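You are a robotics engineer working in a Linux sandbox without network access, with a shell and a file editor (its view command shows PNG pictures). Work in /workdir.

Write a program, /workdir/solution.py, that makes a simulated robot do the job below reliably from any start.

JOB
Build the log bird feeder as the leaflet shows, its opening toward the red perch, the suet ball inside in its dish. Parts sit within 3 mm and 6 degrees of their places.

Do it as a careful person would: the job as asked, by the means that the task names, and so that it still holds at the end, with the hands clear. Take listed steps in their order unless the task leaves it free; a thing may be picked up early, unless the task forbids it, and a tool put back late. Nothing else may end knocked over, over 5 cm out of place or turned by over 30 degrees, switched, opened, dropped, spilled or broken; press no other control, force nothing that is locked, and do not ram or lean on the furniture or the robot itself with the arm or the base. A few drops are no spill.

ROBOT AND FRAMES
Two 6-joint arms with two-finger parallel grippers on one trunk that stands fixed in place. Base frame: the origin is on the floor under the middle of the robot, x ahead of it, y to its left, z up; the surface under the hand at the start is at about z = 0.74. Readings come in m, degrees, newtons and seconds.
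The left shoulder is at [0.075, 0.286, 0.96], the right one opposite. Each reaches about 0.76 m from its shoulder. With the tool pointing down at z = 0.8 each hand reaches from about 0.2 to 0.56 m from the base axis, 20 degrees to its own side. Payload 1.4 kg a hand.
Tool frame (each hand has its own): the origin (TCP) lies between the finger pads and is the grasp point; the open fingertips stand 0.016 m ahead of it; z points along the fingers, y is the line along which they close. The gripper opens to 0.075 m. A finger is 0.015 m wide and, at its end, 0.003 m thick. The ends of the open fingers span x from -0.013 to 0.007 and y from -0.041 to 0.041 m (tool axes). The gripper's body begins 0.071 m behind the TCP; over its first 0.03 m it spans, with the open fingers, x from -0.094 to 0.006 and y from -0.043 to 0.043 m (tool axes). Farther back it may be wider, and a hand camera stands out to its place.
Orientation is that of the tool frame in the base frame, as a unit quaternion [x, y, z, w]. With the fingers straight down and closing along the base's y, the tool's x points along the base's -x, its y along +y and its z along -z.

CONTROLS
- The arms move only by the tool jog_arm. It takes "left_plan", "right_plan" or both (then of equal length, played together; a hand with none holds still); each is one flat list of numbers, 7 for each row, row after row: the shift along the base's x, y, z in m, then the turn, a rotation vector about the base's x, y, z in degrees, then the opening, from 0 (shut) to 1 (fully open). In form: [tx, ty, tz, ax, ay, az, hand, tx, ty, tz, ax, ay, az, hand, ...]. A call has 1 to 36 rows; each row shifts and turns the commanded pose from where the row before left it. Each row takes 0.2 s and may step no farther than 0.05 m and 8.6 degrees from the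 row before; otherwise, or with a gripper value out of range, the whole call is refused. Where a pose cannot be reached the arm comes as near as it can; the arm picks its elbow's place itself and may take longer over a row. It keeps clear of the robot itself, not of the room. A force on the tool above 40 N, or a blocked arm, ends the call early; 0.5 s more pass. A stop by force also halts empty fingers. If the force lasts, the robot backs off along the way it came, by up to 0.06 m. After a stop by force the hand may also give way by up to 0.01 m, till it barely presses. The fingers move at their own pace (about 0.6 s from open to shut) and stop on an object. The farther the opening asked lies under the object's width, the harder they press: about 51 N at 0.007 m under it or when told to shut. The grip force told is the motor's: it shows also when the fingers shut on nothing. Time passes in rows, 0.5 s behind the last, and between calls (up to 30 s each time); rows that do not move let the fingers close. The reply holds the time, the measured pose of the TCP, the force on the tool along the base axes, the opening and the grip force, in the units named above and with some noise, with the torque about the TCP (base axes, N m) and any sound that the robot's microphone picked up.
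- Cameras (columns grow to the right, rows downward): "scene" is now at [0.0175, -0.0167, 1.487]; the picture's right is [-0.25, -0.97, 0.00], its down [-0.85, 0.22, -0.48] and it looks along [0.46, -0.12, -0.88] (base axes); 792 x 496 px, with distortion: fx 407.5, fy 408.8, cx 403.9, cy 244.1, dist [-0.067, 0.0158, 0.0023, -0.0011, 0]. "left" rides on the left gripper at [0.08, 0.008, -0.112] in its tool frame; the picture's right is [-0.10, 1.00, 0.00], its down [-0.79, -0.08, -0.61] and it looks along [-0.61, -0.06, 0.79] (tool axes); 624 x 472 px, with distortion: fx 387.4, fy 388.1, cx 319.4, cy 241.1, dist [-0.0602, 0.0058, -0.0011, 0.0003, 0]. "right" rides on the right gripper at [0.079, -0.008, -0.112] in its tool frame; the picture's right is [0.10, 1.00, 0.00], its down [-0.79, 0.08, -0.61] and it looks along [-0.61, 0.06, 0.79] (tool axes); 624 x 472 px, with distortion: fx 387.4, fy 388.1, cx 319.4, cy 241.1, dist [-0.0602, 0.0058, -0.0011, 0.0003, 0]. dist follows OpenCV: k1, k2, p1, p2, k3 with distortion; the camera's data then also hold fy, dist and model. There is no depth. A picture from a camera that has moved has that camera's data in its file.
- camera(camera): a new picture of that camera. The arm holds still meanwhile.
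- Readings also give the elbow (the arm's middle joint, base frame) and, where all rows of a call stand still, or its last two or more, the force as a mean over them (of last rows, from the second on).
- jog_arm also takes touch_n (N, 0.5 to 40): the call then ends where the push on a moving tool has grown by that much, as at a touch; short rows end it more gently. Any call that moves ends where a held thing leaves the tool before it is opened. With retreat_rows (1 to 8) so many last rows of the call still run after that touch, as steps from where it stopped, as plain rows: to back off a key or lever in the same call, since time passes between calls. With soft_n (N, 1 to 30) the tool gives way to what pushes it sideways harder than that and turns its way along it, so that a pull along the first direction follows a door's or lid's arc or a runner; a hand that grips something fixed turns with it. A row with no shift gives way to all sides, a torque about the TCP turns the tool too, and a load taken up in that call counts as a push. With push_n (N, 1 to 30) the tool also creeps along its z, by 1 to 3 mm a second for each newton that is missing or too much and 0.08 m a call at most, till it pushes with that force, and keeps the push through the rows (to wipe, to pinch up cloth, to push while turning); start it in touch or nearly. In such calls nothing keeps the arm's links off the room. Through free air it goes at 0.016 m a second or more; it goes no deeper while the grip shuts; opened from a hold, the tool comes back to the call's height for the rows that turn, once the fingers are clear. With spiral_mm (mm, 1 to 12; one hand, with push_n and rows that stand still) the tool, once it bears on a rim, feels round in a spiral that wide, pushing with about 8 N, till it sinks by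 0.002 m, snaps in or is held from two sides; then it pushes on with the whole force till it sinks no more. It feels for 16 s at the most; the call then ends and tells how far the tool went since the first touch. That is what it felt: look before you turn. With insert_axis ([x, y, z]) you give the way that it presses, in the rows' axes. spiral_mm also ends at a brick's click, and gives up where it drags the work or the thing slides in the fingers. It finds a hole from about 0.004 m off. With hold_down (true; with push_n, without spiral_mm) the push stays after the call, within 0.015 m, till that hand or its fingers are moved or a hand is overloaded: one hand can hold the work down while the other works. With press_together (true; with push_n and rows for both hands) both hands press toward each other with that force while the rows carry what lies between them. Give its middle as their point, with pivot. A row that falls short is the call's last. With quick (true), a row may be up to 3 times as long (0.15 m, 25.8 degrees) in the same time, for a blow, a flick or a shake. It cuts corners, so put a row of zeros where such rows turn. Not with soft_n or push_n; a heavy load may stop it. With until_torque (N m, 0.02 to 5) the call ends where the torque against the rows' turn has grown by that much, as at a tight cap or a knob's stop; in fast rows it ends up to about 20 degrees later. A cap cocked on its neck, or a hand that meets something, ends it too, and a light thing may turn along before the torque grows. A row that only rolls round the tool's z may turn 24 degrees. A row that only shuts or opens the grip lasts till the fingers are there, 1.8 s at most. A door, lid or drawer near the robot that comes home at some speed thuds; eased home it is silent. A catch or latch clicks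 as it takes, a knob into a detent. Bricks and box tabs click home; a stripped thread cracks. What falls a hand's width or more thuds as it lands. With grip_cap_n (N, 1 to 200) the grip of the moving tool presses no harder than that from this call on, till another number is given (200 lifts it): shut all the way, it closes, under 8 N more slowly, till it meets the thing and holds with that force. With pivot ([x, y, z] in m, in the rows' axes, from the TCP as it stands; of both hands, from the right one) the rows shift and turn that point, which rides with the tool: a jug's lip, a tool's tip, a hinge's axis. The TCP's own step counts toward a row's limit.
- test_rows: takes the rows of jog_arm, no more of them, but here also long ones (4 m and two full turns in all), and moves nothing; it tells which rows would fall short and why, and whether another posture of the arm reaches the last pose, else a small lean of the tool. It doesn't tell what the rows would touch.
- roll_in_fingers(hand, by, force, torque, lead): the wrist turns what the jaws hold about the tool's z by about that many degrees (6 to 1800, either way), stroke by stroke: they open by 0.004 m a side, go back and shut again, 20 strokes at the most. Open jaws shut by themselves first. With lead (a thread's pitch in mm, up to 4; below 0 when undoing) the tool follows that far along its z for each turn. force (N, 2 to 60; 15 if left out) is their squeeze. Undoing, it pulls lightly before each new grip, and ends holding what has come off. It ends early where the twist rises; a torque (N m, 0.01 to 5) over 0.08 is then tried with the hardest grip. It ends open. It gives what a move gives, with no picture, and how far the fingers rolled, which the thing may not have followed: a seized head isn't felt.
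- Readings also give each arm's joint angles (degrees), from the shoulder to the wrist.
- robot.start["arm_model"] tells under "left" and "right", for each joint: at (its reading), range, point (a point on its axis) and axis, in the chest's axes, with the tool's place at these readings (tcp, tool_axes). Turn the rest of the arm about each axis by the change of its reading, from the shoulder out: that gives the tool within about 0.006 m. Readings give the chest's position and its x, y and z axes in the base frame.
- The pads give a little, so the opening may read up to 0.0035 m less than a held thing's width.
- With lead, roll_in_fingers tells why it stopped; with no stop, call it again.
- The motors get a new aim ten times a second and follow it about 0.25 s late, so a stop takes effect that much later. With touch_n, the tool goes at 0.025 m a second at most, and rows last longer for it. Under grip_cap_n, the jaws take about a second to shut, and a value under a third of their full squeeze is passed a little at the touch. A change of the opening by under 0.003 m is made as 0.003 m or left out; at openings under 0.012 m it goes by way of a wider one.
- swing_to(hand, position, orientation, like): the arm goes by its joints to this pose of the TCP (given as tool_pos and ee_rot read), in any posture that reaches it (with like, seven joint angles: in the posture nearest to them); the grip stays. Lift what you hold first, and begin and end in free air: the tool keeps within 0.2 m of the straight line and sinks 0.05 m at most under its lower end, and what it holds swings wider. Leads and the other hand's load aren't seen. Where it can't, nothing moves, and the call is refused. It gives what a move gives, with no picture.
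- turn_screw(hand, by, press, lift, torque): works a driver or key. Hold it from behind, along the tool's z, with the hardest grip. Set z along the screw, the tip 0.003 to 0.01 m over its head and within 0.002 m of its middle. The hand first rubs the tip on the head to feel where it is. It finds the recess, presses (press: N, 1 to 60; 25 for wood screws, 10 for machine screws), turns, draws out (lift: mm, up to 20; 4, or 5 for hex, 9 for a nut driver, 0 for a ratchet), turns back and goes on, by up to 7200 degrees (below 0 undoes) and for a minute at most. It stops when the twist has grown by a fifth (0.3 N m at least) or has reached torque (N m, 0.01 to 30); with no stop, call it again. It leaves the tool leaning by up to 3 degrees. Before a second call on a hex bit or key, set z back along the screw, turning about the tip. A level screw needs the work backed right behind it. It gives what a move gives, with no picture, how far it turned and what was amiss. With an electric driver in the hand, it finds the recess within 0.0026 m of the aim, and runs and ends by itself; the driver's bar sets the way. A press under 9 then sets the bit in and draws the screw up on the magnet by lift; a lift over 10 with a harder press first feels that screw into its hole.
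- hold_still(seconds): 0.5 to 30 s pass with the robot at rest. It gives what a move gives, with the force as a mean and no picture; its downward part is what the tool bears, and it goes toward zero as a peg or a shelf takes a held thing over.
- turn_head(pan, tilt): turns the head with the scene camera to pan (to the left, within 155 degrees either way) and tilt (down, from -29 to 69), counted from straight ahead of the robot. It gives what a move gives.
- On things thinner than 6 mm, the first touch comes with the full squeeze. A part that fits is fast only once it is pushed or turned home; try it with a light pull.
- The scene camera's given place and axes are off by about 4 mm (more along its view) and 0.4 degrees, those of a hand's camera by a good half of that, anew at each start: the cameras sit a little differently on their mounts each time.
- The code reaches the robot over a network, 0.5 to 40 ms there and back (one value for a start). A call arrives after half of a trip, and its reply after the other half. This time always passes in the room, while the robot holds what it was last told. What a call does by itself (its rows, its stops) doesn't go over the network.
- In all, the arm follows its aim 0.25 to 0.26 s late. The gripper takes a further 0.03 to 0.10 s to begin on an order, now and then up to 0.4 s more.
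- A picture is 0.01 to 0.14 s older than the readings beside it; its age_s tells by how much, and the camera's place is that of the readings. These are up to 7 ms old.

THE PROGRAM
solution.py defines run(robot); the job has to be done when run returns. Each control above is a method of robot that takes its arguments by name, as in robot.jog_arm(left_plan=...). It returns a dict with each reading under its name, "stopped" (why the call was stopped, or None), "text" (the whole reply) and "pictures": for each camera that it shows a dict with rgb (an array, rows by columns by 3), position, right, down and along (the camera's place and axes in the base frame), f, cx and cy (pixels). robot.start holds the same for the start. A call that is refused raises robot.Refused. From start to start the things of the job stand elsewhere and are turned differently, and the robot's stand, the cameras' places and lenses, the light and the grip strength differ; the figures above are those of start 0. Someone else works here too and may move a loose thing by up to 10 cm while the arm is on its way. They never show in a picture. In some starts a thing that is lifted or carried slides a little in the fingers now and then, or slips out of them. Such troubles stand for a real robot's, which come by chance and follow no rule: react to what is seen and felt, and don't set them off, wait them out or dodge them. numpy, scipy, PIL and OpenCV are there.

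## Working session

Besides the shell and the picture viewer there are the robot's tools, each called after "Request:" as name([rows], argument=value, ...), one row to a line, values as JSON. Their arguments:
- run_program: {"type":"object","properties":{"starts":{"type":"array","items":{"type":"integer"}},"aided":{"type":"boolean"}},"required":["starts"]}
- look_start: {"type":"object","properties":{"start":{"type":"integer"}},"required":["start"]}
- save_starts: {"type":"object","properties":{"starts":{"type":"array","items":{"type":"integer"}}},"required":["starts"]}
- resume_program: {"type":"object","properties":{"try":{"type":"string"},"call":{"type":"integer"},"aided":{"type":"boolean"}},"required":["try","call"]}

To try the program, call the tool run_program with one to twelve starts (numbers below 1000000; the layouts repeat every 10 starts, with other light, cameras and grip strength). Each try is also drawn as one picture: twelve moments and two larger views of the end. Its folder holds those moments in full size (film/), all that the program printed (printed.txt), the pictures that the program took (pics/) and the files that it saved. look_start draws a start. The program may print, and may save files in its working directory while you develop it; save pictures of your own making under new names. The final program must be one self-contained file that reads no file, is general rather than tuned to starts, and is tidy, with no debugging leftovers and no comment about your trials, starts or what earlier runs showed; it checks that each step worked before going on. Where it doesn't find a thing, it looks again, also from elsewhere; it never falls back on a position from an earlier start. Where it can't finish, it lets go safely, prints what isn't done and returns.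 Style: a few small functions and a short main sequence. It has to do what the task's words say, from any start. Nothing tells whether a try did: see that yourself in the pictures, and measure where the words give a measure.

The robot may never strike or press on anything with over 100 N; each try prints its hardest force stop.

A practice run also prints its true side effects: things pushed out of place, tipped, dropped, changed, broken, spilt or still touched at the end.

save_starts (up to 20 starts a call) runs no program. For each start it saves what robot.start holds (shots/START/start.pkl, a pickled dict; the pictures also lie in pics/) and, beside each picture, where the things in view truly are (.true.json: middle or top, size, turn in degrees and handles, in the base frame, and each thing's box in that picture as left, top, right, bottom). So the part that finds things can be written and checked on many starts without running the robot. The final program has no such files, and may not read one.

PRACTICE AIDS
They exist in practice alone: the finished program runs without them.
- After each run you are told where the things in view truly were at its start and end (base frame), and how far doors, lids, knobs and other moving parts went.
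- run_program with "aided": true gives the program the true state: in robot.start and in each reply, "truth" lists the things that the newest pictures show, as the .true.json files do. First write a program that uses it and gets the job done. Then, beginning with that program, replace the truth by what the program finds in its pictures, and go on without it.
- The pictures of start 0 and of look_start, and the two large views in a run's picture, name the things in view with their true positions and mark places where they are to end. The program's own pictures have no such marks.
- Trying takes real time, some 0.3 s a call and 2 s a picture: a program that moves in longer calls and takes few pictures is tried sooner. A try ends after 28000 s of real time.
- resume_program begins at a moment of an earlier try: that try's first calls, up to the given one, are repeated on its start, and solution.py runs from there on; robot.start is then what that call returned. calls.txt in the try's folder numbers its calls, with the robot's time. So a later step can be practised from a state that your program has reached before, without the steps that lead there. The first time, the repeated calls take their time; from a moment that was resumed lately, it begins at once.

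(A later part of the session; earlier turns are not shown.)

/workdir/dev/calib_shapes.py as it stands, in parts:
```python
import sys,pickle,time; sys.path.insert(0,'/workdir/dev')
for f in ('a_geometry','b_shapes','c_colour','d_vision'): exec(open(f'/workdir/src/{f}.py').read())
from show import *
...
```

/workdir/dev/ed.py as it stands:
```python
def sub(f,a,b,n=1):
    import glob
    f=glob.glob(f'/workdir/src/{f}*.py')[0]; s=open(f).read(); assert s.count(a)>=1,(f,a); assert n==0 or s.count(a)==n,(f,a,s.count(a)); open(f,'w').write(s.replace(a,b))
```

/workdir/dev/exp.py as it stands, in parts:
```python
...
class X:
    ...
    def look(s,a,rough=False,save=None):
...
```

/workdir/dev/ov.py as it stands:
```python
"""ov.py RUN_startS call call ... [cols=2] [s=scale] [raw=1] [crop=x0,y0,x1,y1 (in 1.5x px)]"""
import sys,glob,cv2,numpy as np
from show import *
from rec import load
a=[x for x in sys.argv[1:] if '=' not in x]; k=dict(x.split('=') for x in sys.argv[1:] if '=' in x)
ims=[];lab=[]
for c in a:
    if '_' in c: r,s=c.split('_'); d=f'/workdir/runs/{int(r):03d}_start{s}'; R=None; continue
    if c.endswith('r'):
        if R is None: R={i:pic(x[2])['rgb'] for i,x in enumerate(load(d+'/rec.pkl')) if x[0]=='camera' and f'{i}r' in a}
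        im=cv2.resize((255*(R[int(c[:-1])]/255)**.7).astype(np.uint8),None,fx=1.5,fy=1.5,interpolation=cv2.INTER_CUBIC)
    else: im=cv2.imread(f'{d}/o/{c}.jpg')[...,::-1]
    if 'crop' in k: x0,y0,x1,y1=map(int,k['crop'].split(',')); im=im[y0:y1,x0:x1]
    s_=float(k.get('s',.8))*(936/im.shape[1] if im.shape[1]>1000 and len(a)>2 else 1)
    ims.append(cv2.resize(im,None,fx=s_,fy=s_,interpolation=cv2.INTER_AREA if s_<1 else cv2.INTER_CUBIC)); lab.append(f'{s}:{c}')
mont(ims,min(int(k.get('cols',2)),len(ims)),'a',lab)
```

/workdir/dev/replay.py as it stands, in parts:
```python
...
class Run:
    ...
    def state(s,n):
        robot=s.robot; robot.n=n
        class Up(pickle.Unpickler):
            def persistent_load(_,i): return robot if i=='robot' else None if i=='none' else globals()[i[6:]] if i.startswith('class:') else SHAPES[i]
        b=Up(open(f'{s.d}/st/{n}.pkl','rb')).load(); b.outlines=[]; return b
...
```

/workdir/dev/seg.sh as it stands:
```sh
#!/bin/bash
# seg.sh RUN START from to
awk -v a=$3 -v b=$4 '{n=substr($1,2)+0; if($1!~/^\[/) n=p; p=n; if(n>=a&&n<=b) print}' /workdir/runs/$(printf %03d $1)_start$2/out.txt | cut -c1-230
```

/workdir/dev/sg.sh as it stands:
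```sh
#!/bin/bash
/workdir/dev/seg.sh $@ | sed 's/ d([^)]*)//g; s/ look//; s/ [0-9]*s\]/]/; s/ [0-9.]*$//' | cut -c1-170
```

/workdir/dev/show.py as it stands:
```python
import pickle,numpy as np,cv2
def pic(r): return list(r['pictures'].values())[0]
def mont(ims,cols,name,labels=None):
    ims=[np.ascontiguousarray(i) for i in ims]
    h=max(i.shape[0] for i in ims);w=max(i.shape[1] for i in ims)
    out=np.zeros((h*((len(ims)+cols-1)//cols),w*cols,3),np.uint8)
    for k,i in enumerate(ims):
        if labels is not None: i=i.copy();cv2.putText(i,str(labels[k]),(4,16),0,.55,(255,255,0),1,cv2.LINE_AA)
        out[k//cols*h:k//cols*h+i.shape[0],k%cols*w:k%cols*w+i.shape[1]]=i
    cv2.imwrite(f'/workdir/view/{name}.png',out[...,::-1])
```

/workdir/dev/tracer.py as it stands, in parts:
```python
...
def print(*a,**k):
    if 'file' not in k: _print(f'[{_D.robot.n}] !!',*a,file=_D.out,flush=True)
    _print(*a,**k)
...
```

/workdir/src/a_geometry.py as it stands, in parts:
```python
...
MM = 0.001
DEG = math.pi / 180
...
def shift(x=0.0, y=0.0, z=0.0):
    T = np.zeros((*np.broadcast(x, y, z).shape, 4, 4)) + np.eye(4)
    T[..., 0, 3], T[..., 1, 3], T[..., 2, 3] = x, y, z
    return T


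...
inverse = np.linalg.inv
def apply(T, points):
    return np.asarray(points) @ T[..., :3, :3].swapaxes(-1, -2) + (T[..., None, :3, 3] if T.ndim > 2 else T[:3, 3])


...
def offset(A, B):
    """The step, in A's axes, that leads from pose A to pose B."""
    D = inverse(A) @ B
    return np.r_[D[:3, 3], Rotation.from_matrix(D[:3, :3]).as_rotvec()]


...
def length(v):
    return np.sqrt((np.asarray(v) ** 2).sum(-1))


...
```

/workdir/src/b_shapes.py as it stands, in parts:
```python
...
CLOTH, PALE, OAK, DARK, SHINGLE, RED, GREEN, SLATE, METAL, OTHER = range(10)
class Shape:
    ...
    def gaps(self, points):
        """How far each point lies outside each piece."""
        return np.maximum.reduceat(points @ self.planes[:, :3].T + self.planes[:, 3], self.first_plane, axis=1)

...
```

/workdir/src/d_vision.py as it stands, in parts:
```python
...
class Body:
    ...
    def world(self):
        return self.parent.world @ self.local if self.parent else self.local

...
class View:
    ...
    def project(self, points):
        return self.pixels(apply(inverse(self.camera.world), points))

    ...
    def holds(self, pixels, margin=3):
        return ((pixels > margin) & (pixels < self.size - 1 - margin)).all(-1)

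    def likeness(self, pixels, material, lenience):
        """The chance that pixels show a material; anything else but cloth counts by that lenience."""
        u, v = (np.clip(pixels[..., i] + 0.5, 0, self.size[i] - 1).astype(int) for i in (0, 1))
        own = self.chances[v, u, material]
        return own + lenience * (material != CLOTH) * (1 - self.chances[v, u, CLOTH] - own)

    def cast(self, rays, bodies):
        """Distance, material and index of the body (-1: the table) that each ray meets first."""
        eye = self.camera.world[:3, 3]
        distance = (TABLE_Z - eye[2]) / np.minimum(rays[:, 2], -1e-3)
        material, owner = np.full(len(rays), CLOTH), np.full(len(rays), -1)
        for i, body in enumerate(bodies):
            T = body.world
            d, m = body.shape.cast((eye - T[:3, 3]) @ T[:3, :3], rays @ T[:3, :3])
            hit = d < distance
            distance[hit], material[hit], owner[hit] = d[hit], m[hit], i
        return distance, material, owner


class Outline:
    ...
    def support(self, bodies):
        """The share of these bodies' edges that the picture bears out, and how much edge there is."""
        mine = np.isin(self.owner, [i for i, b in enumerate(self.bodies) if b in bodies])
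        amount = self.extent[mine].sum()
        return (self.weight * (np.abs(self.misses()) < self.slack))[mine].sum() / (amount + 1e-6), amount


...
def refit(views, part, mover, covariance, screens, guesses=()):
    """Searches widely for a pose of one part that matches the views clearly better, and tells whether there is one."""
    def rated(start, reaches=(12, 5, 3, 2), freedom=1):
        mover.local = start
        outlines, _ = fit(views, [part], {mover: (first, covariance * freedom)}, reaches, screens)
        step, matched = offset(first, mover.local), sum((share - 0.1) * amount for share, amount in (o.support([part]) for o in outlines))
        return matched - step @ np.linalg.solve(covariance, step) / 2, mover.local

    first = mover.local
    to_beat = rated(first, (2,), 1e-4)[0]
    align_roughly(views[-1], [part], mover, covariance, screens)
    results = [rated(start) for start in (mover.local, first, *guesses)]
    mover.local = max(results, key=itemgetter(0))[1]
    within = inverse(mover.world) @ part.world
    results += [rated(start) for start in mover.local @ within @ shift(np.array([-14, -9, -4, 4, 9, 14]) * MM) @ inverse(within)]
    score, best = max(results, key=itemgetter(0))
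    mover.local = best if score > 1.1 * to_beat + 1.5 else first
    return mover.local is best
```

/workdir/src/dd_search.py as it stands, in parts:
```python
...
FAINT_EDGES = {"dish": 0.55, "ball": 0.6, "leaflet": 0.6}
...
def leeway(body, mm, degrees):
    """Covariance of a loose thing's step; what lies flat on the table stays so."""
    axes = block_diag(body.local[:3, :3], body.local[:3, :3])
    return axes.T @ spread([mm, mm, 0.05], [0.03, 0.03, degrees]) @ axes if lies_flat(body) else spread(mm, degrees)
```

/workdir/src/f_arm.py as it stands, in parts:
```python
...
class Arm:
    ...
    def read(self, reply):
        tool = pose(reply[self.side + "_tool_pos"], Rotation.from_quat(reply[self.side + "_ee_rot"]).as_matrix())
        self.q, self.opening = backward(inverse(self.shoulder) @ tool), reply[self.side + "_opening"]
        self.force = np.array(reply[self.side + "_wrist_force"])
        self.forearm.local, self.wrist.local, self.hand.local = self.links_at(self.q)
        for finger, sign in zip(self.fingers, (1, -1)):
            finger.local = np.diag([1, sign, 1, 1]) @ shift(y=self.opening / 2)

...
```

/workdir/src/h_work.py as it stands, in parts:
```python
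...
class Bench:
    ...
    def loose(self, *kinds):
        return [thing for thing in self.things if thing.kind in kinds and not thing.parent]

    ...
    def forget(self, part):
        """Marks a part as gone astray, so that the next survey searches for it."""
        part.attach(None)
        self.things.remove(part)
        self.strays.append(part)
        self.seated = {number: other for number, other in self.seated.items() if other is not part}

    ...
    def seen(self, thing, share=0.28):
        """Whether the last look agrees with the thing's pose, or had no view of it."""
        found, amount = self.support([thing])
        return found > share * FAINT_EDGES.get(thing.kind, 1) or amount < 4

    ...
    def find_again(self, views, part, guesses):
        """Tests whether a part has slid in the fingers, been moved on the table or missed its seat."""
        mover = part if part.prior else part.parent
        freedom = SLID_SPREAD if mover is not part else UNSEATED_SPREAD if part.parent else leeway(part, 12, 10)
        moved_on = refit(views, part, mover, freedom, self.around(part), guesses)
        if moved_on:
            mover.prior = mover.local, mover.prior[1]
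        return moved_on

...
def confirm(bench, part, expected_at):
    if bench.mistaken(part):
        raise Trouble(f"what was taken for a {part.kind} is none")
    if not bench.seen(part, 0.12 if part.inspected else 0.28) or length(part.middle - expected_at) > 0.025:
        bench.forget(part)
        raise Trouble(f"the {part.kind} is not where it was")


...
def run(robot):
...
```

View /workdir/view/a.png

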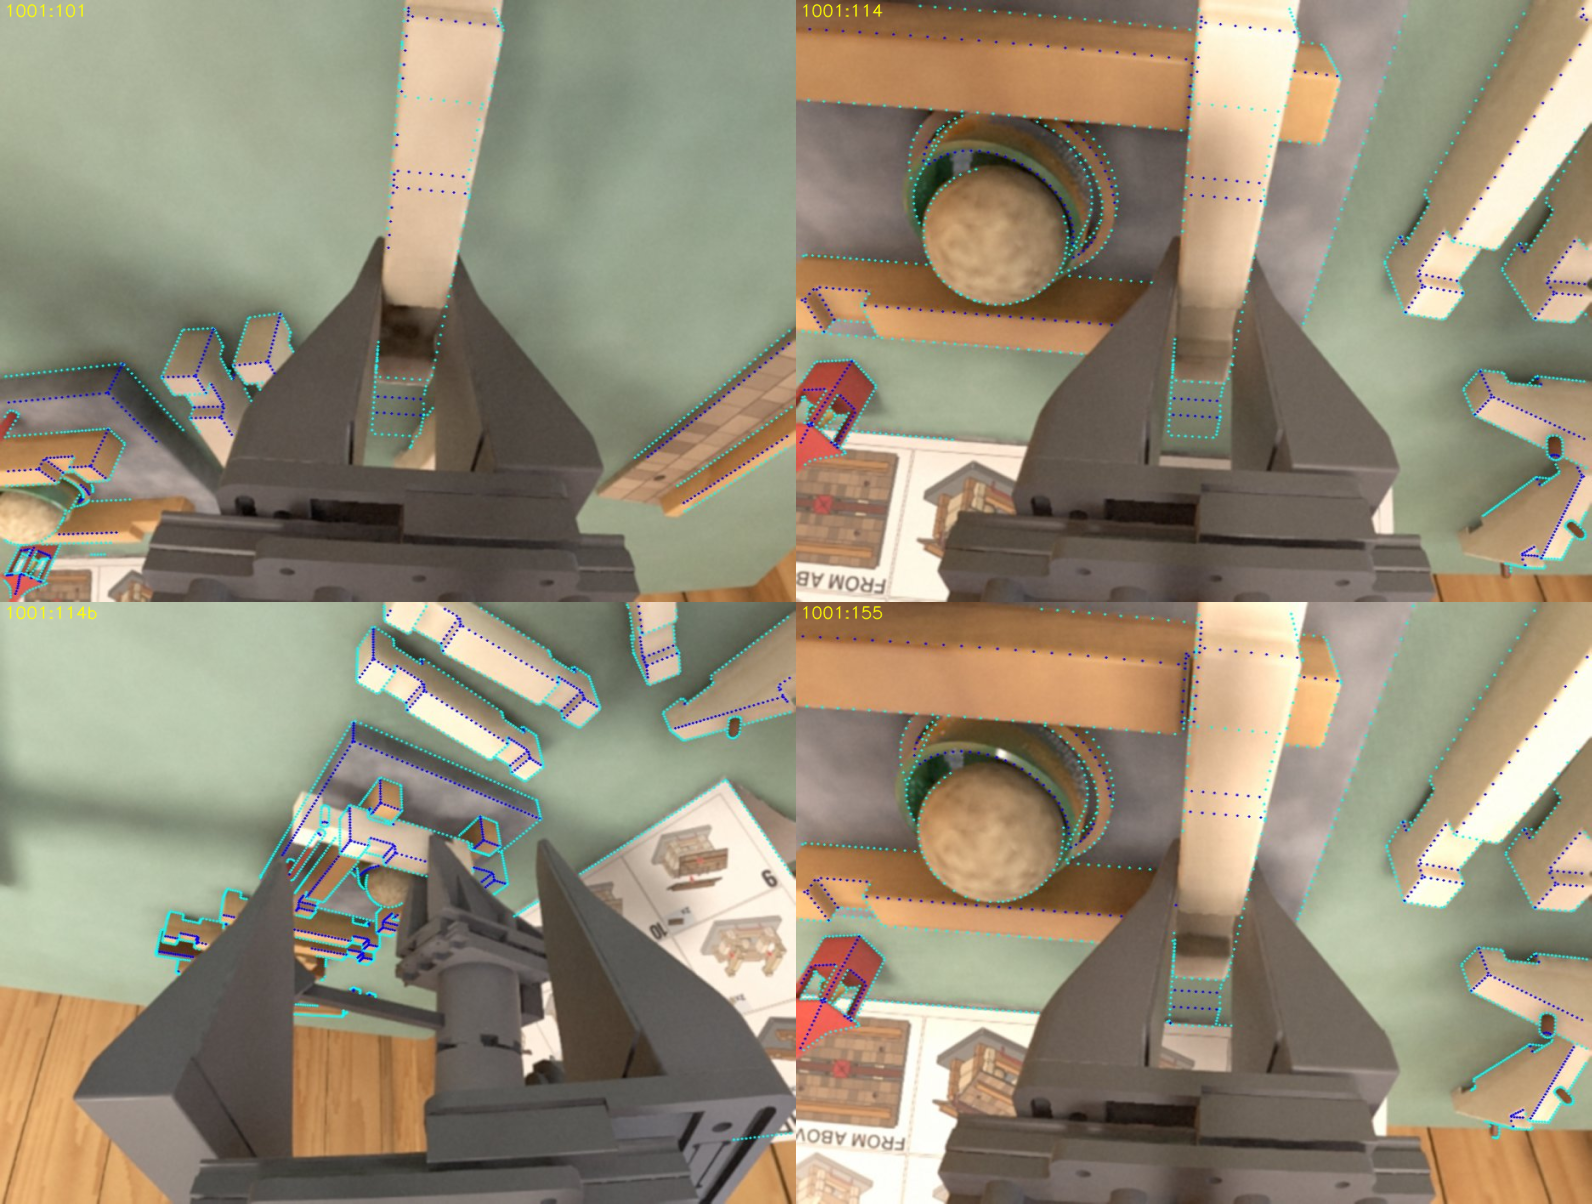

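```bash
cd /workdir/dev; cat replay.py; grep -h "REFIT" ../runs/024*/out.txt | awk '{gsub(/[()]/,""); d=sqrt($5*$5+$6*$6+$7*$7); if (d>7 || sqrt($8*$8+$9*$9+$10*$10)>7) print}' | tr '\n' ';' | sed 's/  */ /g; s/REFIT//g; s/ [0-9]*s\]/]/g'; grep -c REFIT ../runs/024*/out.txt | cut -d: -f2 | tr '\n' ' '
```

```text
from lib import *
from rec import load
import os
BASE_Y=[-.2,-.2,0,-.2,-.2,-.25,-.25,-.2,-.15,-.15]
class Fake:
    Refused=RuntimeError
    def __init__(s,R): s.R=R; s.n=0; s.start=R[0][2]
    def camera(s,camera):
        s.n+=1; assert s.R[s.n][0]=='camera' and s.R[s.n][1]['camera']==camera,(s.n,s.R[s.n][:2],camera); return s.R[s.n][2]
class Run:
    def __init__(s,name):
        r,st=name.split('_'); s.d=f'/workdir/runs/{int(r):03d}_start{st}'; s.R=list(load(s.d+'/rec.pkl')); s.robot=Fake(s.R)
        s.states=sorted(int(f[:-4]) for f in os.listdir(s.d+'/st'))
        s.base=np.array([.505,BASE_Y[int(st)%10]])
    def state(s,n):
        robot=s.robot; robot.n=n
        class Up(pickle.Unpickler):
            def persistent_load(_,i): return robot if i=='robot' else None if i=='none' else globals()[i[6:]] if i.startswith('class:') else SHAPES[i]
        b=Up(open(f'{s.d}/st/{n}.pkl','rb')).load(); b.outlines=[]; return b
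    def cams(s,n):
        c=[]
        while n+1<len(s.R) and s.R[n+1][0]=='camera' and (not c or n not in s.states): n+=1; c.append(s.R[n][1]['camera'])
        return c
    def truth(s,n,body):
        tr=[t for t in s.R[n][2].get('truth') or [] if KIND.get(t['name'])==body.kind]
        c=apply(body.world,body.shape.middle)
        t=min(tr,key=lambda t:length(t['centre']-c),default=None)
        return t if t and length(t['centre']-c)<.04 else None
[421]  gable 10.0 0.1 7.0 0.3 -3.7 -0.0;[531]  roof 3.5 0.0 6.8 0.0 -6.3 0.0;[93]  cross 17.1 -17.7 -0.0 -0.0 0.0 1.7;[548]  roof 0.0 -0.0 4.5 0.0 -20.8 -0.0;[101]  cross -14.9 0.1 0.0 -0.0 -0.0 0.0;[352]  cross 6.1 -0.0 4.6 0.1 12.0 0.1;[354]  cross -2.5 0.0 -4.7 -0.0 -8.3 0.0;[408]  gable 2.9 -0.0 6.7 0.0 -0.8 0.0;[516]  roof 11.1 22.5 -0.0 -0.0 -0.0 0.3;[298]  cross 4.4 -54.7 -0.0 -0.0 -0.0 -8.1;[477]  gable 5.4 0.0 10.4 0.1 -0.6 0.0;[52]  dish 80.6 -13.4 0.1 -0.0 -0.0 -5.5;[234]  stub -4.2 0.0 -7.8 -0.0 0.8 -0.0;[241]  stub 1.5 0.0 -1.1 0.0 14.5 -0.0;[245]  stub 0.7 0.0 -1.8 0.0 -10.0 -0.0;[264]  stub -3.4 0.0 -7.9 -0.0 1.3 0.0;[342]  cross 18.7 -17.1 -0.0 -0.0 -0.0 -0.6;[451]  gable 16.9 -0.1 29.1 -0.2 1.3 0.1;5 1 5 4 2 1 0 4 3 3 7 3 
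```

```bash
cd /workdir/dev; ./sg.sh 24 1006 83 95 | cut -c1-150;  ./sg.sh 24 1007 380 410 | cut -c1-150; ./sg.sh 24 1019 436 460 | cut -c1-150
```

```text
[84]   rl sup.58/.63 part.35/44,.32/15 err(-2.0 0.2 -0.1 0.0 -0.0 0.0) F(1 1 -2)
[87]   seats 0:0.13/3 1:0.55/8
[87] survey True 19 gone [] new []
[87] === STEP 2 cross
[87] PICK cross right (394 -104 772) tilt1 lean-0 c1.0 at(-6 0 25) w18 o31 mis0 q(26 46 89 45 4 -29)
[89]   r sup.56 part.37/114 err(0.5 -3.3 -47.2 0.2 0.3 -0.6) F(-0 0 1)
[91]   r sup.58 part.36/109 err(-0.1 -0.3 0.7 -0.1 0.1 0.3) F(0 -0 2)
[94] !! Trouble: the fingers missed the cross
[381]   CHECK
[383]   lr sup.24/.53 part.29/54,.60/66 err(0.6 0.1 0.1 0.1 -0.1 -0.3) F(2 0 -2)
[386]   seats 0:0.08/0 1:0.10/2 2:0.76/6 3:0.35/8 4:0.36/11 5:0.58/4 6:0.45/5 7:0.60/7 8:0.65/17 9:0.75/28 10:0.68/31 11:0.62/28
[386] survey True 19 gone [] new []
[386] === STEP 12 gable
[386] PICK gable left (739 171 770) tilt60 lean4 c8.0 at(-51 0 25) w18 o50 mis16 q(-5 88 22 17 -32 -26)
[388]   l sup.48 part.67/105 err(-30.3 -2.5 -21.5 1.0 1.3 -0.9) F(6 -0 -3)
[390]   l sup.47 part.69/96 err(-40.4 3.7 -19.6 0.5 -0.3 -0.0) F(4 -1 -2)
[392]   l sup.41 part.54/86 err(-12.4 2.2 -5.2 -0.4 -1.5 0.9) F(-8 1 3)
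[395] !! Trouble: the fingers missed the gable
[399]   seats 0:0.09/0 1:0.10/2 2:0.76/6 3:0.35/8 4:0.36/11 5:0.51/4 6:0.48/5 7:0.60/7 8:0.65/17 9:0.75/28 10:0.68/31 11:0.62/28
[399] survey True 19 gone [] new []
[399] === STEP 12 gable
[399] PICK gable left (759 172 766) tilt60 lean18 c18.4 at(-50 0 21) w18 o48 mis40 q(-9 87 28 6 -14 -29)
[402]   l sup.52 part.63/119 err(-44.2 16.6 -26.1 -1.0 -0.4 0.1) F(-3 0 2)
[404]   l sup.34 part.37/73 err(-1.6 0.8 0.9 0.2 -0.5 0.4) F(-7 0 3)
[406]   shut 16.6 51.7 F(-4 1 2)
[408]   REFIT gable (2.9 -0.0 6.7 0.0 -0.8 0.0)
[408]   l sup.32 part.39/55 pinch(4.6 0.2 8.9 -0.1 -0.3 -1.0) err(-6.2 -0.3 -8.0 0.1 -0.2 1.0) F(7 -1 -3)
[408] DOWN gable left (345 73 776) tilt58 lean1 q(-21 30 141 -28 -50 -44)
[410]   l sup.52 part.62/54 pinch(3.6 0.2 9.7 -0.1 1.2 -1.0) err(-1.7 -1.5 10.6 -0.6 1.7 -0.1) F(-1 0 2)
[437]   rl sup.46/.55 part.68/119,.67/67 err(-1.1 0.3 -0.2 -0.2 0.1 -0.1) F(1 -1 -2)
[440]   seats 0:0.00/0 1:0.10/2 2:0.86/5 3:0.44/8 4:0.37/11 5:0.51/4 6:0.48/6 7:0.69/17 8:0.57/17 9:0.76/34 10:0.70/35
[440] survey True 19 gone [] new []
[440] === STEP 11 gable
[440] PICK gable right (454 44 764) tilt25 lean0 c0.9 at(10 0 17) w18 o40 mis0 q(45 56 69 32 -18 -47)
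[443]   r sup.60 part.83/91 err(-24.4 4.8 -42.0 -0.3 0.3 -0.7) F(-1 -0 1)
[445]   r sup.60 part.82/103 err(-20.2 -1.5 -40.7 -0.0 -0.2 0.1) F(-1 -1 2)
[447]   r sup.60 part.82/118 err(0.4 -0.7 -1.4 0.2 0.2 0.1) F(1 -0 2)
[449]   shut 17.5 57.7 F(4 5 3)
[451]   REFIT gable (16.9 -0.1 29.1 -0.2 1.3 0.1)
[451]   r sup.59 part.84/87 pinch(17.8 0.4 28.9 -0.5 1.6 0.9) err(-16.5 0.2 -30.7 0.5 -1.3 -0.9) F(-1 -2 -3)
[451] SEAT gable right (490 -89 906) tilt26 lean-1 q(30 31 81 39 -15 -29)
[455]   rl sup.56/.51 part.74/71,.55/61 pinch(17.7 0.4 29.1 -0.5 1.5 0.9) err(-4.7 -2.8 42.5 -0.6 0.6 -1.0) F(5 2 1)
[458]   rl sup.55/.53 part.75/83,.67/65 pinch(17.7 0.4 29.0 -0.5 1.5 0.9) err(3.0 -1.2 16.5 0.0 -0.7 0.0) F(5 3 0)
```

```bash
cd /workdir/dev; export OMP_NUM_THREADS=1; python - <<'E'
from ed import sub
sub('d_vision','''    within = inverse(mover.world) @ part.world
    results += [rated(start) for start in mover.local @ within @ shift(np.array([-14, -9, -4, 4, 9, 14]) * MM) @ inverse(within)]''','''    within, slides = inverse(mover.world) @ part.world, np.outer([4, 9, 15, 22, 30], [-MM, MM]).ravel()
    results += [rated(start) for start in mover.local @ within @ shift(slides[np.abs(slides) < part.shape.high[0]]) @ inverse(within)]''')
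sub('h_work','leeway(part, 12, 10)','leeway(part, 25, 10)')
sub('h_work','length(part.middle - expected_at) > 0.025','length(part.middle - expected_at) > 0.012')
E
cat > hov.py <<'E'
"""hov.py RUN_S[:call,..] : replays the first hover look of each pick (or the given looks)"""
from replay import *
import re
for a in sys.argv[1:]:
    name,_,only=a.partition(':'); run=Run(name); kind=None; out=[]
    for line in open(run.d+'/out.txt'):
        m=re.match(r'\[(\d+) \d+s\] +(\w+) (\w+)',line)
        if not m: continue
        n=int(m[1])
        if m[2]=='PICK': kind=m[3]; first=True
        if m[2]=='look' and kind and (str(n) in only.split(',') if only else first):
            first=False; b=run.state(n-len(m[3])); arms=[b.arms[c=='r'] for c in m[3]]
            part=arms[0].held or min(b.loose(kind),key=lambda p:length(p.middle-arms[0].hand.world[:3,3]+[0,0,.045])); T=part.world
            if n-len(m[3]) not in run.states: continue
            t=time.time(); b.look(*arms,at=part); d=offset(T,part.world)*U
            out.append(f'{n}{kind[:2]} {b.support([part])[0]:.2f}/{b.support(b.things)[0]:.2f}'.replace('0.','.')+(f' MOVED{d.round()}' if length(d[:3])>4 else '')+(f' {time.time()-t:.1f}s' if only else ''))
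    print(name,'; '.join(out),flush=True)
E
python hov.py 24_1001:93,95,101,105 24_1006:89 24_1003:101 24_1007:516 24_1019:342
```

```text
24_1001 93cr .86/.64 MOVED[ 52. -17.   0.  -0.   0.   1.] 1.0s; 95cr .88/.65 MOVED[35. -0.  0. -0.  0. -0.] 0.9s; 101cr .36/.53 0.8s; 105cr .57/.62 MOVED[35.  3.  3. -0.  0.  1.] 2.3s
24_1006 89cr .37/.56 MOVED[-1.  4.  0.  0.  0. -0.] 0.8s
24_1003 101cr .65/.58 MOVED[-16. -48.  -0.  -0.  -0. -15.] 0.7s
24_1007 516ro .53/.53 MOVED[ 9. 26. -0. -0. -0.  0.] 0.8s
24_1019 342cr .44/.52 MOVED[ 16. -20.  -0.  -0.  -0.   1.] 1.2s
```

```bash
cd /workdir/dev; export OMP_NUM_THREADS=1; (python hov.py 24_1000 24_1002 24_1003 24_1004 24_1005 > /tmp/p1.txt &  python hov.py 24_1007 24_1008 24_1009 24_1015 24_1019 > /tmp/p2.txt; wait); cat /tmp/p1.txt /tmp/p2.txt
```

```text
24_1000 32di .38/.50; 64ba .61/.53; 94cr .84/.66; 119cr .77/.75; 136cr .85/.60; 167cr .76/.44; 184lo .73/.59; 209st .77/.59; 240st .72/.61; 268cr .73/.76; 305cr .82/.53; 330lo .75/.50; 361lo .86/.65 MOVED[ 3. -4.  0. -0.  0.  0.]; 395ga .85/.55; 415ga .88/.47; 447ga .69/.38; 466ga .86/.54; 494ri .60/.51; 519ro .71/.70 MOVED[ 4.  3. -0. -0.  0.  0.]; 566ro .57/.54; 598tu .53/.53
24_1002 32di .35/.57; 82ba .45/.32; 109cr .85/.64; 142cr .80/.54; 173lo .65/.50; 213st .84/.74; 246st .82/.77; 274cr .82/.70 MOVED[-0. -5. -0. -0.  0. -0.]; 314cr .83/.83 MOVED[-3. -3. -0. -0.  0. -0.]; 351lo .80/.53; 370lo .69/.55; 404lo .71/.52; 437ga .79/.62; 474ga .77/.60; 510ri .62/.52; 538ro .67/.62; 583ro .72/.68; 612tu .52/.52
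24_1003 31di .29/.23; 62ba .61/.48 MOVED[-5.  3.  0.  0.  0.  6.]; 101cr .65/.58 MOVED[-16. -48.  -0.  -0.  -0. -15.]; 113cr .72/.59; 145cr .73/.53; 173lo .54/.54; 201st .48/.43; 231st .67/.60 MOVED[-0.  5. -0.  0. -0. -0.]; 263cr .54/.39; 288cr .70/.45; 319lo .55/.54; 349lo .49/.51 MOVED[ 5.  4. -0.  0. -0. -0.]; 369lo .73/.59; 397ga .80/.64; 425ga .69/.49; 440ga .61/.44; 468ri .46/.36 MOVED[-0.  4. -0. -0. -0. -0.]; 505ro .77/.69; 550ro .66/.66 MOVED[-3.  5.  0. -0. -0.  0.]; 583ro .61/.56; 614tu .42/.42
24_1004 32ga .59/.54; 51tu .58/.56; 68di .32/.36; 85di .41/.54 MOVED[  1.  -5.   2. -10.  -5.  -0.]; 132ba .36/.60; 149ba .76/.55; 177cr .57/.56; 209cr .72/.60; 237lo .55/.58; 262st .80/.59; 290st .63/.56; 316cr .74/.61; 344cr .69/.56; 362cr .86/.75; 390lo .42/.39; 418lo .50/.44; 443ga .76/.70; 471ga .89/.74; 488ga .70/.65; 516ri .54/.41; 533ri .50/.42; 548ri .72/.62; 575ro .65/.62; 623ro .51/.45; 651tu .51/.35
24_1005 31di .41/.56; 56ba .51/.57; 94cr .62/.66; 122cr .82/.62; 150lo .60/.61; 175st .69/.52; 203st .72/.55; 238cr .74/.50; 267cr .73/.67; 298lo .68/.53; 323lo .70/.59; 356ga .67/.42; 372ga .72/.59; 401ga .60/.46; 416ga .81/.75; 441ri .52/.46; 469ro .66/.67; 514ro .63/.65; 544tu .59/.59 MOVED[-3.  3.  0.  0.  0.  0.]
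24_1007 31tu .64/.51; 47di .51/.56; 62di .37/.58; 92ba .51/.42; 120cr .88/.64; 150cr .86/.63; 178lo .83/.74; 203st .75/.67; 231st .69/.64; 258cr .87/.64; 284cr .84/.64; 312lo .83/.65; 337lo .76/.52; 363ga .84/.48; 388ga .67/.48; 402ga .63/.52; 418ga .86/.74; 446ri .76/.61; 471ro .67/.67; 516ro .53/.53 MOVED[ 9. 26. -0. -0. -0.  0.]; 527ro .65/.65; 555tu .76/.76
24_1008 37di .49/.61; 52di .41/.51; 67di .44/.48; 95ba .63/.50; 112ba .69/.68; 149cr .73/.57; 185cr .78/.52; 213lo .58/.57; 247st .70/.51; 272st .66/.58; 298cr .71/.59 MOVED[  5. -56.  -0.  -0.  -0.  -8.]; 310cr .71/.56; 339cr .54/.54; 367lo .49/.60; 392lo .54/.49; 408lo .59/.62; 433ga .72/.41; 469ga .57/.37; 488ga .67/.64; 516ri .47/.57; 543ro .69/.63; 588ro .46/.43; 616tu .69/.69
24_1009 31tu .54/.43; 52di .71/.52 MOVED[ 83. -10.   0.  -0.  -0.  -6.]; 64di .44/.46; 81di .31/.52; 112ba .52/.43; 140cr .82/.63; 171cr .78/.50; 196lo .63/.62; 226st .53/.43; 256st .55/.31; 284cr .76/.57; 314cr .78/.47; 344lo .63/.43; 374lo .41/.42; 403ga .85/.50; 433ga .69/.62; 448ga .75/.53; 481ri .38/.35; 508ro .65/.56; 563ro .57/.43; 602tu .70/.47
24_1015 31di .35/.42; 56ba .62/.59; 84cr .81/.63; 110cr .79/.70; 135lo .78/.61; 160st .64/.47; 208st .63/.55; 233st .52/.45; 296cr .85/.65; 322cr .80/.64; 350lo .67/.59; 378lo .79/.55; 404ga .87/.47; 420ga .85/.73; 446ga .62/.42; 462ga .88/.56; 487ri .63/.56; 515ro .71/.69; 564ro .60/.62; 592tu .64/.64
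24_1019 31tu .69/.51; 49di .57/.52 MOVED[ 6.  4. -0.  0. -0. -4.]; 69di .54/.34; 88di .41/.45; 127ba .68/.46 MOVED[-5.  3.  0. -0. -0. 20.]; 159cr .85/.62; 191cr .84/.65; 226lo .77/.75; 256st .71/.56 MOVED[-4.  1. -0.  0. -0. -1.]; 286st .71/.37; 313cr .85/.56; 342cr .44/.52 MOVED[ 16. -20.  -0.  -0.  -0.   1.]; 353cr .84/.60; 384lo .76/.50; 415lo .56/.47; 443ga .83/.60; 477ga .83/.69; 493ga .83/.55 MOVED[ 3. -1. -4.  1. -1.  0.]; 521ri .61/.43; 551ro .69/.57; 616ro .58/.44; 647tu .79/.79 MOVED[-1.  5.  0. -0.  0.  0.]
```

```bash
cd /workdir/dev; export OMP_NUM_THREADS=1; python - <<'E'
from ed import sub
sub('d_vision','''    def cast(self, rays, bodies):
        """Distance, material and index''','''    def bareness(self, body):
        """The share of a body's surface in whose place the picture shows the cloth."""
        pixels = self.project(apply(body.world, body.shape.spots - 2 * MM * body.shape.spot_normals))
        return (self.likeness(pixels, CLOTH, 0) * self.holds(pixels)).mean()

    def cast(self, rays, bodies):
        """Distance, material and index''')
s=open('hov.py').read()
s=s.replace("""out.append(f'{n}{kind[:2]} {b.support([part])[0]:.2f}/{b.support(b.things)[0]:.2f}'""","""bare=b.outlines[0].view.bareness(part)
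            if bare>.04 or only: out.append(f'{n}{kind[:2]} {bare:.2f}'""")
open('hov.py','w').write(s)
E
(python hov.py 24_1006:89,91 24_1001:101 24_1000 24_1002 24_1003 24_1004 24_1005 > /tmp/p1.txt &  python hov.py 24_1007 24_1008 24_1009 24_1015 24_1019 > /tmp/p2.txt; wait); cat /tmp/p1.txt /tmp/p2.txt
```

```text
24_1006 89cr .58 MOVED[-1.  4.  0.  0.  0. -0.] 0.8s; 91cr .55 0.8s
24_1001 101cr .07 0.9s
24_1000 32di .09
24_1002 32di .21
24_1003 31di .29
24_1004 68di .07; 85di .26 MOVED[  1.  -5.   2. -10.  -5.  -0.]; 488ga .06
24_1005 31di .08; 372ga .06
24_1007 62di .05; 516ro .19 MOVED[ 9. 26. -0. -0. -0.  0.]
24_1008 37di .11; 52di .09; 67di .10
24_1009 52di .06 MOVED[ 83. -10.   0.  -0.  -0.  -6.]; 64di .10; 81di .09; 433ga .17
24_1015 31di .07
24_1019 88di .10; 313cr .05; 342cr .42 MOVED[ 16. -20.  -0.  -0.  -0.   1.]
```

```bash
cd /workdir/dev; python - <<'E'
import glob,re,numpy as np,collections
D=collections.defaultdict(list)
for f in glob.glob('../runs/024*/out.txt'):
    for l in open(f):
        if ' seats ' in l:
            it=re.findall(r'(\d+):([\d.]+)/(\d+)',l)
            for i,(n,s,a) in enumerate(it):
                if int(a)>=4: D[int(n)].append((float(s),int(a),len(it)))
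for n in sorted(D):
    v=np.array(D[n]); big=v[v[:,1]>=12]; print(n,len(v),'min',v[v[:,0].argmin()],'med',np.median(v[:,0]),' amount>=12:',len(big),big[:,0].min() if len(big) else '')
E
```

```text
0 91 min [0.02 4.   8.  ] med 0.07  amount>=12: 15 0.04
1 104 min [ 0.1  8.  10. ] med 0.375  amount>=12: 0 
2 183 min [ 0.49  7.   15.  ] med 0.75  amount>=12: 56 0.52
3 172 min [ 0.28 11.    9.  ] med 0.48  amount>=12: 57 0.54
4 141 min [ 0.2  5.  14. ] med 0.42  amount>=12: 75 0.3
5 128 min [ 0.36  5.   12.  ] med 0.57  amount>=12: 21 0.61
6 118 min [ 0.18  7.   15.  ] med 0.48  amount>=12: 28 0.48
7 107 min [ 0.34  8.   12.  ] med 0.61  amount>=12: 48 0.56
8 95 min [ 0.22 10.   13.  ] med 0.53  amount>=12: 57 0.44
9 61 min [ 0.63 23.   13.  ] med 0.73  amount>=12: 59 0.63
10 72 min [ 0.57 28.   13.  ] med 0.66  amount>=12: 72 0.57
11 79 min [ 0.38  4.   16.  ] med 0.62  amount>=12: 59 0.52
12 58 min [ 0.46  4.   16.  ] med 0.585  amount>=12: 38 0.47
13 46 min [ 0.52 23.   17.  ] med 0.67  amount>=12: 46 0.52
14 36 min [ 0.35 43.   16.  ] med 0.57  amount>=12: 36 0.35
15 20 min [ 0.45 87.   16.  ] med 0.6  amount>=12: 20 0.45
16 10 min [ 0.55 22.   17.  ] med 0.62  amount>=12: 10 0.55
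```

```bash
cd /workdir/dev; ./sg.sh 24 1003 66 82 | cut -c1-130;  ./sg.sh 24 1003 548 600 | grep -v seats| cut -c1-130; ./sg.sh 24 1008 460 480 | grep -v seats | cut -c1-130;  python ov.py 24_1009 433 435 cols=2 s=0.7
```

```text
[66]   r sup.42 part.44/48 err(1.2 -0.2 -0.0 0.4 -0.1 0.1) F(-7 -1 3)
[68]   shut 40.9 5.9 F(7 2 3)
[70]   r sup.53 part.54/49 pinch(0.7 -0.2 -1.3 0.0 -0.3 -0.0) err(0.5 0.2 1.3 -0.0 0.2 0.0) F(6 2 -2)
[70] SEAT ball right (499 -187 801) tilt21 lean-0 q(26 59 62 64 -20 63)
[72]   ROBOT jog_arm {'left hand out of reach, approached as far as the arm can': 'row 25 (row 25: the arm would meet the other ar
[72] !! Trouble: the left arm cannot get there
[78]   seats 0:0.69/13
[78] survey True 19 gone [] new []
[78] === STEP 1 ball
[78] SEAT ball right (501 -192 801) tilt21 lean-0 q(2 62 58 68 18 -60)
[82]   rl sup.62/.65 part.49/48,.54/20 pinch(-0.6 -0.2 1.6 0.0 0.1 -0.0) err(-0.3 0.6 49.2 0.3 -0.5 1.0) F(-7 0 1)
[548] survey True 19 gone [] new []
[548] === STEP 15 roof
[548] PICK roof right (350 -619 767) tilt10 lean-0 c1.7 at(44 -13 19) w12 o27 mis0 q(-47 69 46 71 -5 15)
[550]   r sup.66 part.66/182 err(13.1 5.1 -51.2 -0.9 1.0 0.3) F(0 1 2)
[552]   r sup.70 part.70/169 err(8.5 1.4 -44.5 0.2 0.2 0.1) F(-1 2 2)
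[554]   r sup.63 part.63/149 err(-1.7 1.2 2.1 -0.1 -0.1 -0.1) F(-3 4 0)
[556]   shut 11.2 59.2 F(4 -5 3)
[558]   r sup.55 part.55/147 pinch(-0.6 0.2 -1.4 -0.1 0.4 -0.1) err(-1.1 -0.2 3.4 0.1 -0.5 0.1) F(-0 1 -3)
[558] SEAT roof right (429 -232 890) tilt28 lean-27 q(24 11 121 24 -20 67)
[560]   ROBOT jog_arm {'left hand out of reach, approached as far as the arm can': 'row 25 (row 25: the arm would meet the other a
[560] !! Trouble: the left arm cannot get there
[566] survey True 19 gone [] new []
[566] === STEP 15 roof
[566] SEAT roof right (429 -232 890) tilt28 lean-27 q(24 11 121 24 -20 67)
[568]   ROBOT jog_arm {'left hand out of reach, approached as far as the arm can': 'row 24 (row 24: the arm would meet the other a
[568] !! Trouble: the left arm cannot get there
[574] survey True 19 gone [] new []
[574] === STEP 15 roof
[574] DOWN roof right (535 -426 763) tilt9 lean-0 q(-24 61 63 53 8 -85)
[576]   r sup.49 part.49/145 pinch(-0.5 0.2 -1.9 -0.1 0.6 -0.1) err(-0.1 1.7 12.0 -0.0 0.1 0.6) F(-4 2 2)
[581] survey True 19 gone [] new []
[581] === STEP 15 roof
[581] PICK roof right (520 -465 767) tilt4 lean-0 c1.5 at(-6 -13 19) w12 o38 mis0 q(-14 60 64 53 -6 85)
[583]   r sup.56 part.61/166 err(-0.8 1.6 -48.1 -0.5 -0.4 0.3) F(-1 -0 1)
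[585]   r sup.37 part.37/139 err(1.5 0.1 -0.3 -0.1 0.0 -0.2) F(-1 -0 2)
[587]   shut 11.2 56.8 F(5 -0 4)
[589]   r sup.47 part.50/122 pinch(0.7 0.1 0.2 -0.2 0.1 0.1) err(0.8 -0.1 -0.5 0.2 -0.1 -0.1) F(1 -1 -3)
[589] SEAT roof right (427 -186 894) tilt27 lean26 q(10 4 127 19 -1 -99)
[593]   rl sup.50/.51 part.43/121,.51/128 pinch(0.8 0.1 -0.1 -0.2 0.0 0.1) err(5.5 -2.0 39.5 -1.0 0.0 0.9) F(4 0 0)
[596]   rl sup.51/.54 part.43/121,.59/136 pinch(0.7 0.1 -0.1 -0.2 -0.1 0.1) err(2.2 -4.9 13.8 -1.3 -0.0 0.2) F(-1 1 1)
[599]   rl sup.54/.53 part.44/121,.59/136 pinch(0.7 0.1 -0.0 -0.1 -0.1 0.0) err(-1.3 0.8 14.4 0.2 0.5 0.0) F(-0 0 2)
[462] survey True 19 gone [] new []
[462] === STEP 12 gable
[462] PICK gable left (743 244 775) tilt59 lean12 c12.0 at(-20 0 30) w18 o69 mis35 q(3 86 23 24 -43 -53)
[463]   ROBOT jog_arm {'left hand out of reach, approached as far as the arm can': 'row 29 (row 29: the arm is stretched; short by
[463] !! Trouble: the left arm cannot get there
[467] survey True 19 gone [] new []
[467] === STEP 12 gable
[467] PICK gable left (743 239 776) tilt64 lean24 c13.0 at(-14 0 31) w18 o62 mis32 q(3 85 30 19 -50 -69)
[469]   l sup.37 part.57/101 err(-30.3 16.0 -17.5 0.3 -0.4 0.5) F(7 -1 -2)
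[471]   l sup.33 part.40/106 err(-8.4 7.1 -3.4 -0.6 -0.2 1.1) F(-5 -0 3)
[473]   l sup.33 part.41/105 err(-8.2 6.5 -3.3 -0.6 -0.2 1.2) F(1 1 2)
[475]   shut 16.6 59.0 F(-8 -1 2)
[477]   REFIT gable (5.4 0.0 10.4 0.1 -0.6 0.0)
[477]   l sup.31 part.39/83 pinch(5.6 0.9 10.6 0.7 -0.3 -1.3) err(-13.8 -1.3 -13.9 -0.7 0.1 1.3) F(-2 -0 -2)
[477] DOWN gable left (491 158 795) tilt61 lean1 q(-35 53 81 52 61 93)
[480]   l sup.40 part.49/82 pinch(5.4 0.9 11.5 0.8 0.1 -1.3) err(1.6 0.7 22.0 1.2 0.5 -0.0) F(-2 2 0)
```

View /workdir/view/a.png

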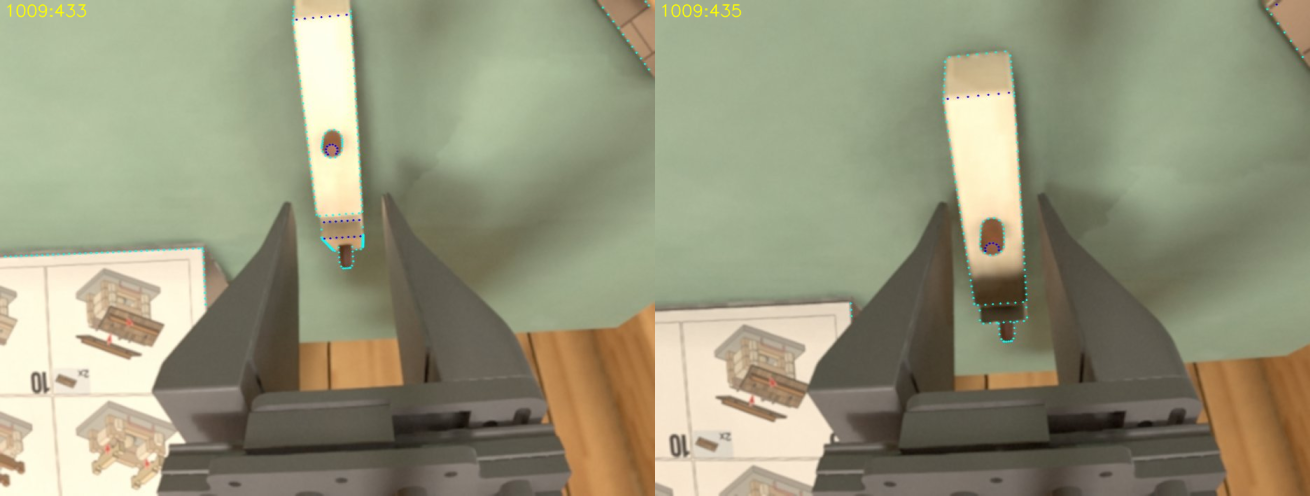

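```bash
cd /workdir/dev; export OMP_NUM_THREADS=1; python - <<'E'
from ed import sub
sub('c_colour','chances[PALE] += chances[SLATE] * 9 *','chances[PALE] += (chances[SLATE] + chances[CLOTH]) * 9 *')
sub('h_work','''    if not bench.seen(part, 0.12 if part.inspected else 0.28) or length(part.middle - expected_at) > 0.012:
''','''    bare = bench.outlines[0].view.bareness(part) > 0.2 and part.kind != "dish" and not part.inspected
    if bare or not bench.seen(part, 0.12 if part.inspected else 0.28) or length(part.middle - expected_at) > 0.012:
''')
sub('h_work','''                self.forget(part)

    def round_up''','''                self.forget(part)
        for part in house[1:]:
            if part.kind not in FAINT_EDGES and not self.seen(part, 0.18, 12):
                self.forget(part)

    def round_up''')
sub('h_work','def seen(self, thing, share=0.28):','def seen(self, thing, share=0.28, least=4):')
sub('h_work','or amount < 4','or amount < least')
sub('h_work','''"""Fits the known things to a view from the head."""''','''"""Fits the known things to a view from the head, and forgets those that it does not bear out."""''')
E
python hov.py 24_1009:433 24_1006:89
cat > t.py <<'E'
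from replay import *
run=Run('24_1003')
for n in (72,560,568):
    b=run.state(max(s for s in run.states if s<n)); r=run.R[n][2]
    for a in b.arms: a.read(r)
    for mode in ('true','read'):
        if mode=='read':
            for a in b.arms: a.errors*=0; a.read(r)
        L,Rr=b.arms
        g=sorted((round(y.shape.gaps(apply(inverse(y.world)@x.world,np.vstack([x.shape.points,x.shape.spots]))).min()*1e3),x.kind,y.kind) for x in L.bodies for y in Rr.bodies)
        print(n,mode,g[:3],(L.q/DEG).round(),(L.hand.world[:3,3]*1e3).round(),(Rr.hand.world[:3,3]*1e3).round())
E
python t.py
```

```text
24_1009 433ga .04 0.6s
24_1006 89cr .02 MOVED[26. 49.  0.  0.  0. -2.] 0.8s
72 true [(33, 'wrist', 'wrist'), (35, 'wrist', 'forearm'), (36, 'palm', 'forearm')] [-40.  23.  84.  40. -12. -26.] [408.   4. 955.] [ 500. -188.  849.]
72 read [(24, 'palm', 'forearm'), (28, 'palm', 'wrist'), (33, 'wrist', 'forearm')] [-40.  23.  84.  40. -12. -26.] [412. -15. 965.] [ 504. -192.  853.]
560 true [(21, 'wrist', 'wrist'), (24, 'palm', 'forearm'), (26, 'palm', 'wrist')] [-52.  25.  58.  67.  -1.  -4.] [ 330.  -34. 1050.] [ 405. -234.  925.]
560 read [(16, 'palm', 'forearm'), (18, 'palm', 'wrist'), (26, 'wrist', 'wrist')] [-52.  25.  58.  67.  -1.  -4.] [ 334.  -53. 1059.] [ 411. -238.  932.]
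568 true [(25, 'wrist', 'wrist'), (29, 'finger', 'palm'), (29, 'palm', 'forearm')] [-55.  18.  76.  55.   7.  10.] [ 320.  -31. 1017.] [ 407. -232.  926.]
568 read [(20, 'palm', 'forearm'), (21, 'palm', 'wrist'), (21, 'wrist', 'wrist')] [-55.  18.  76.  55.   7.  10.] [ 324.  -50. 1026.] [ 413. -237.  933.]
```

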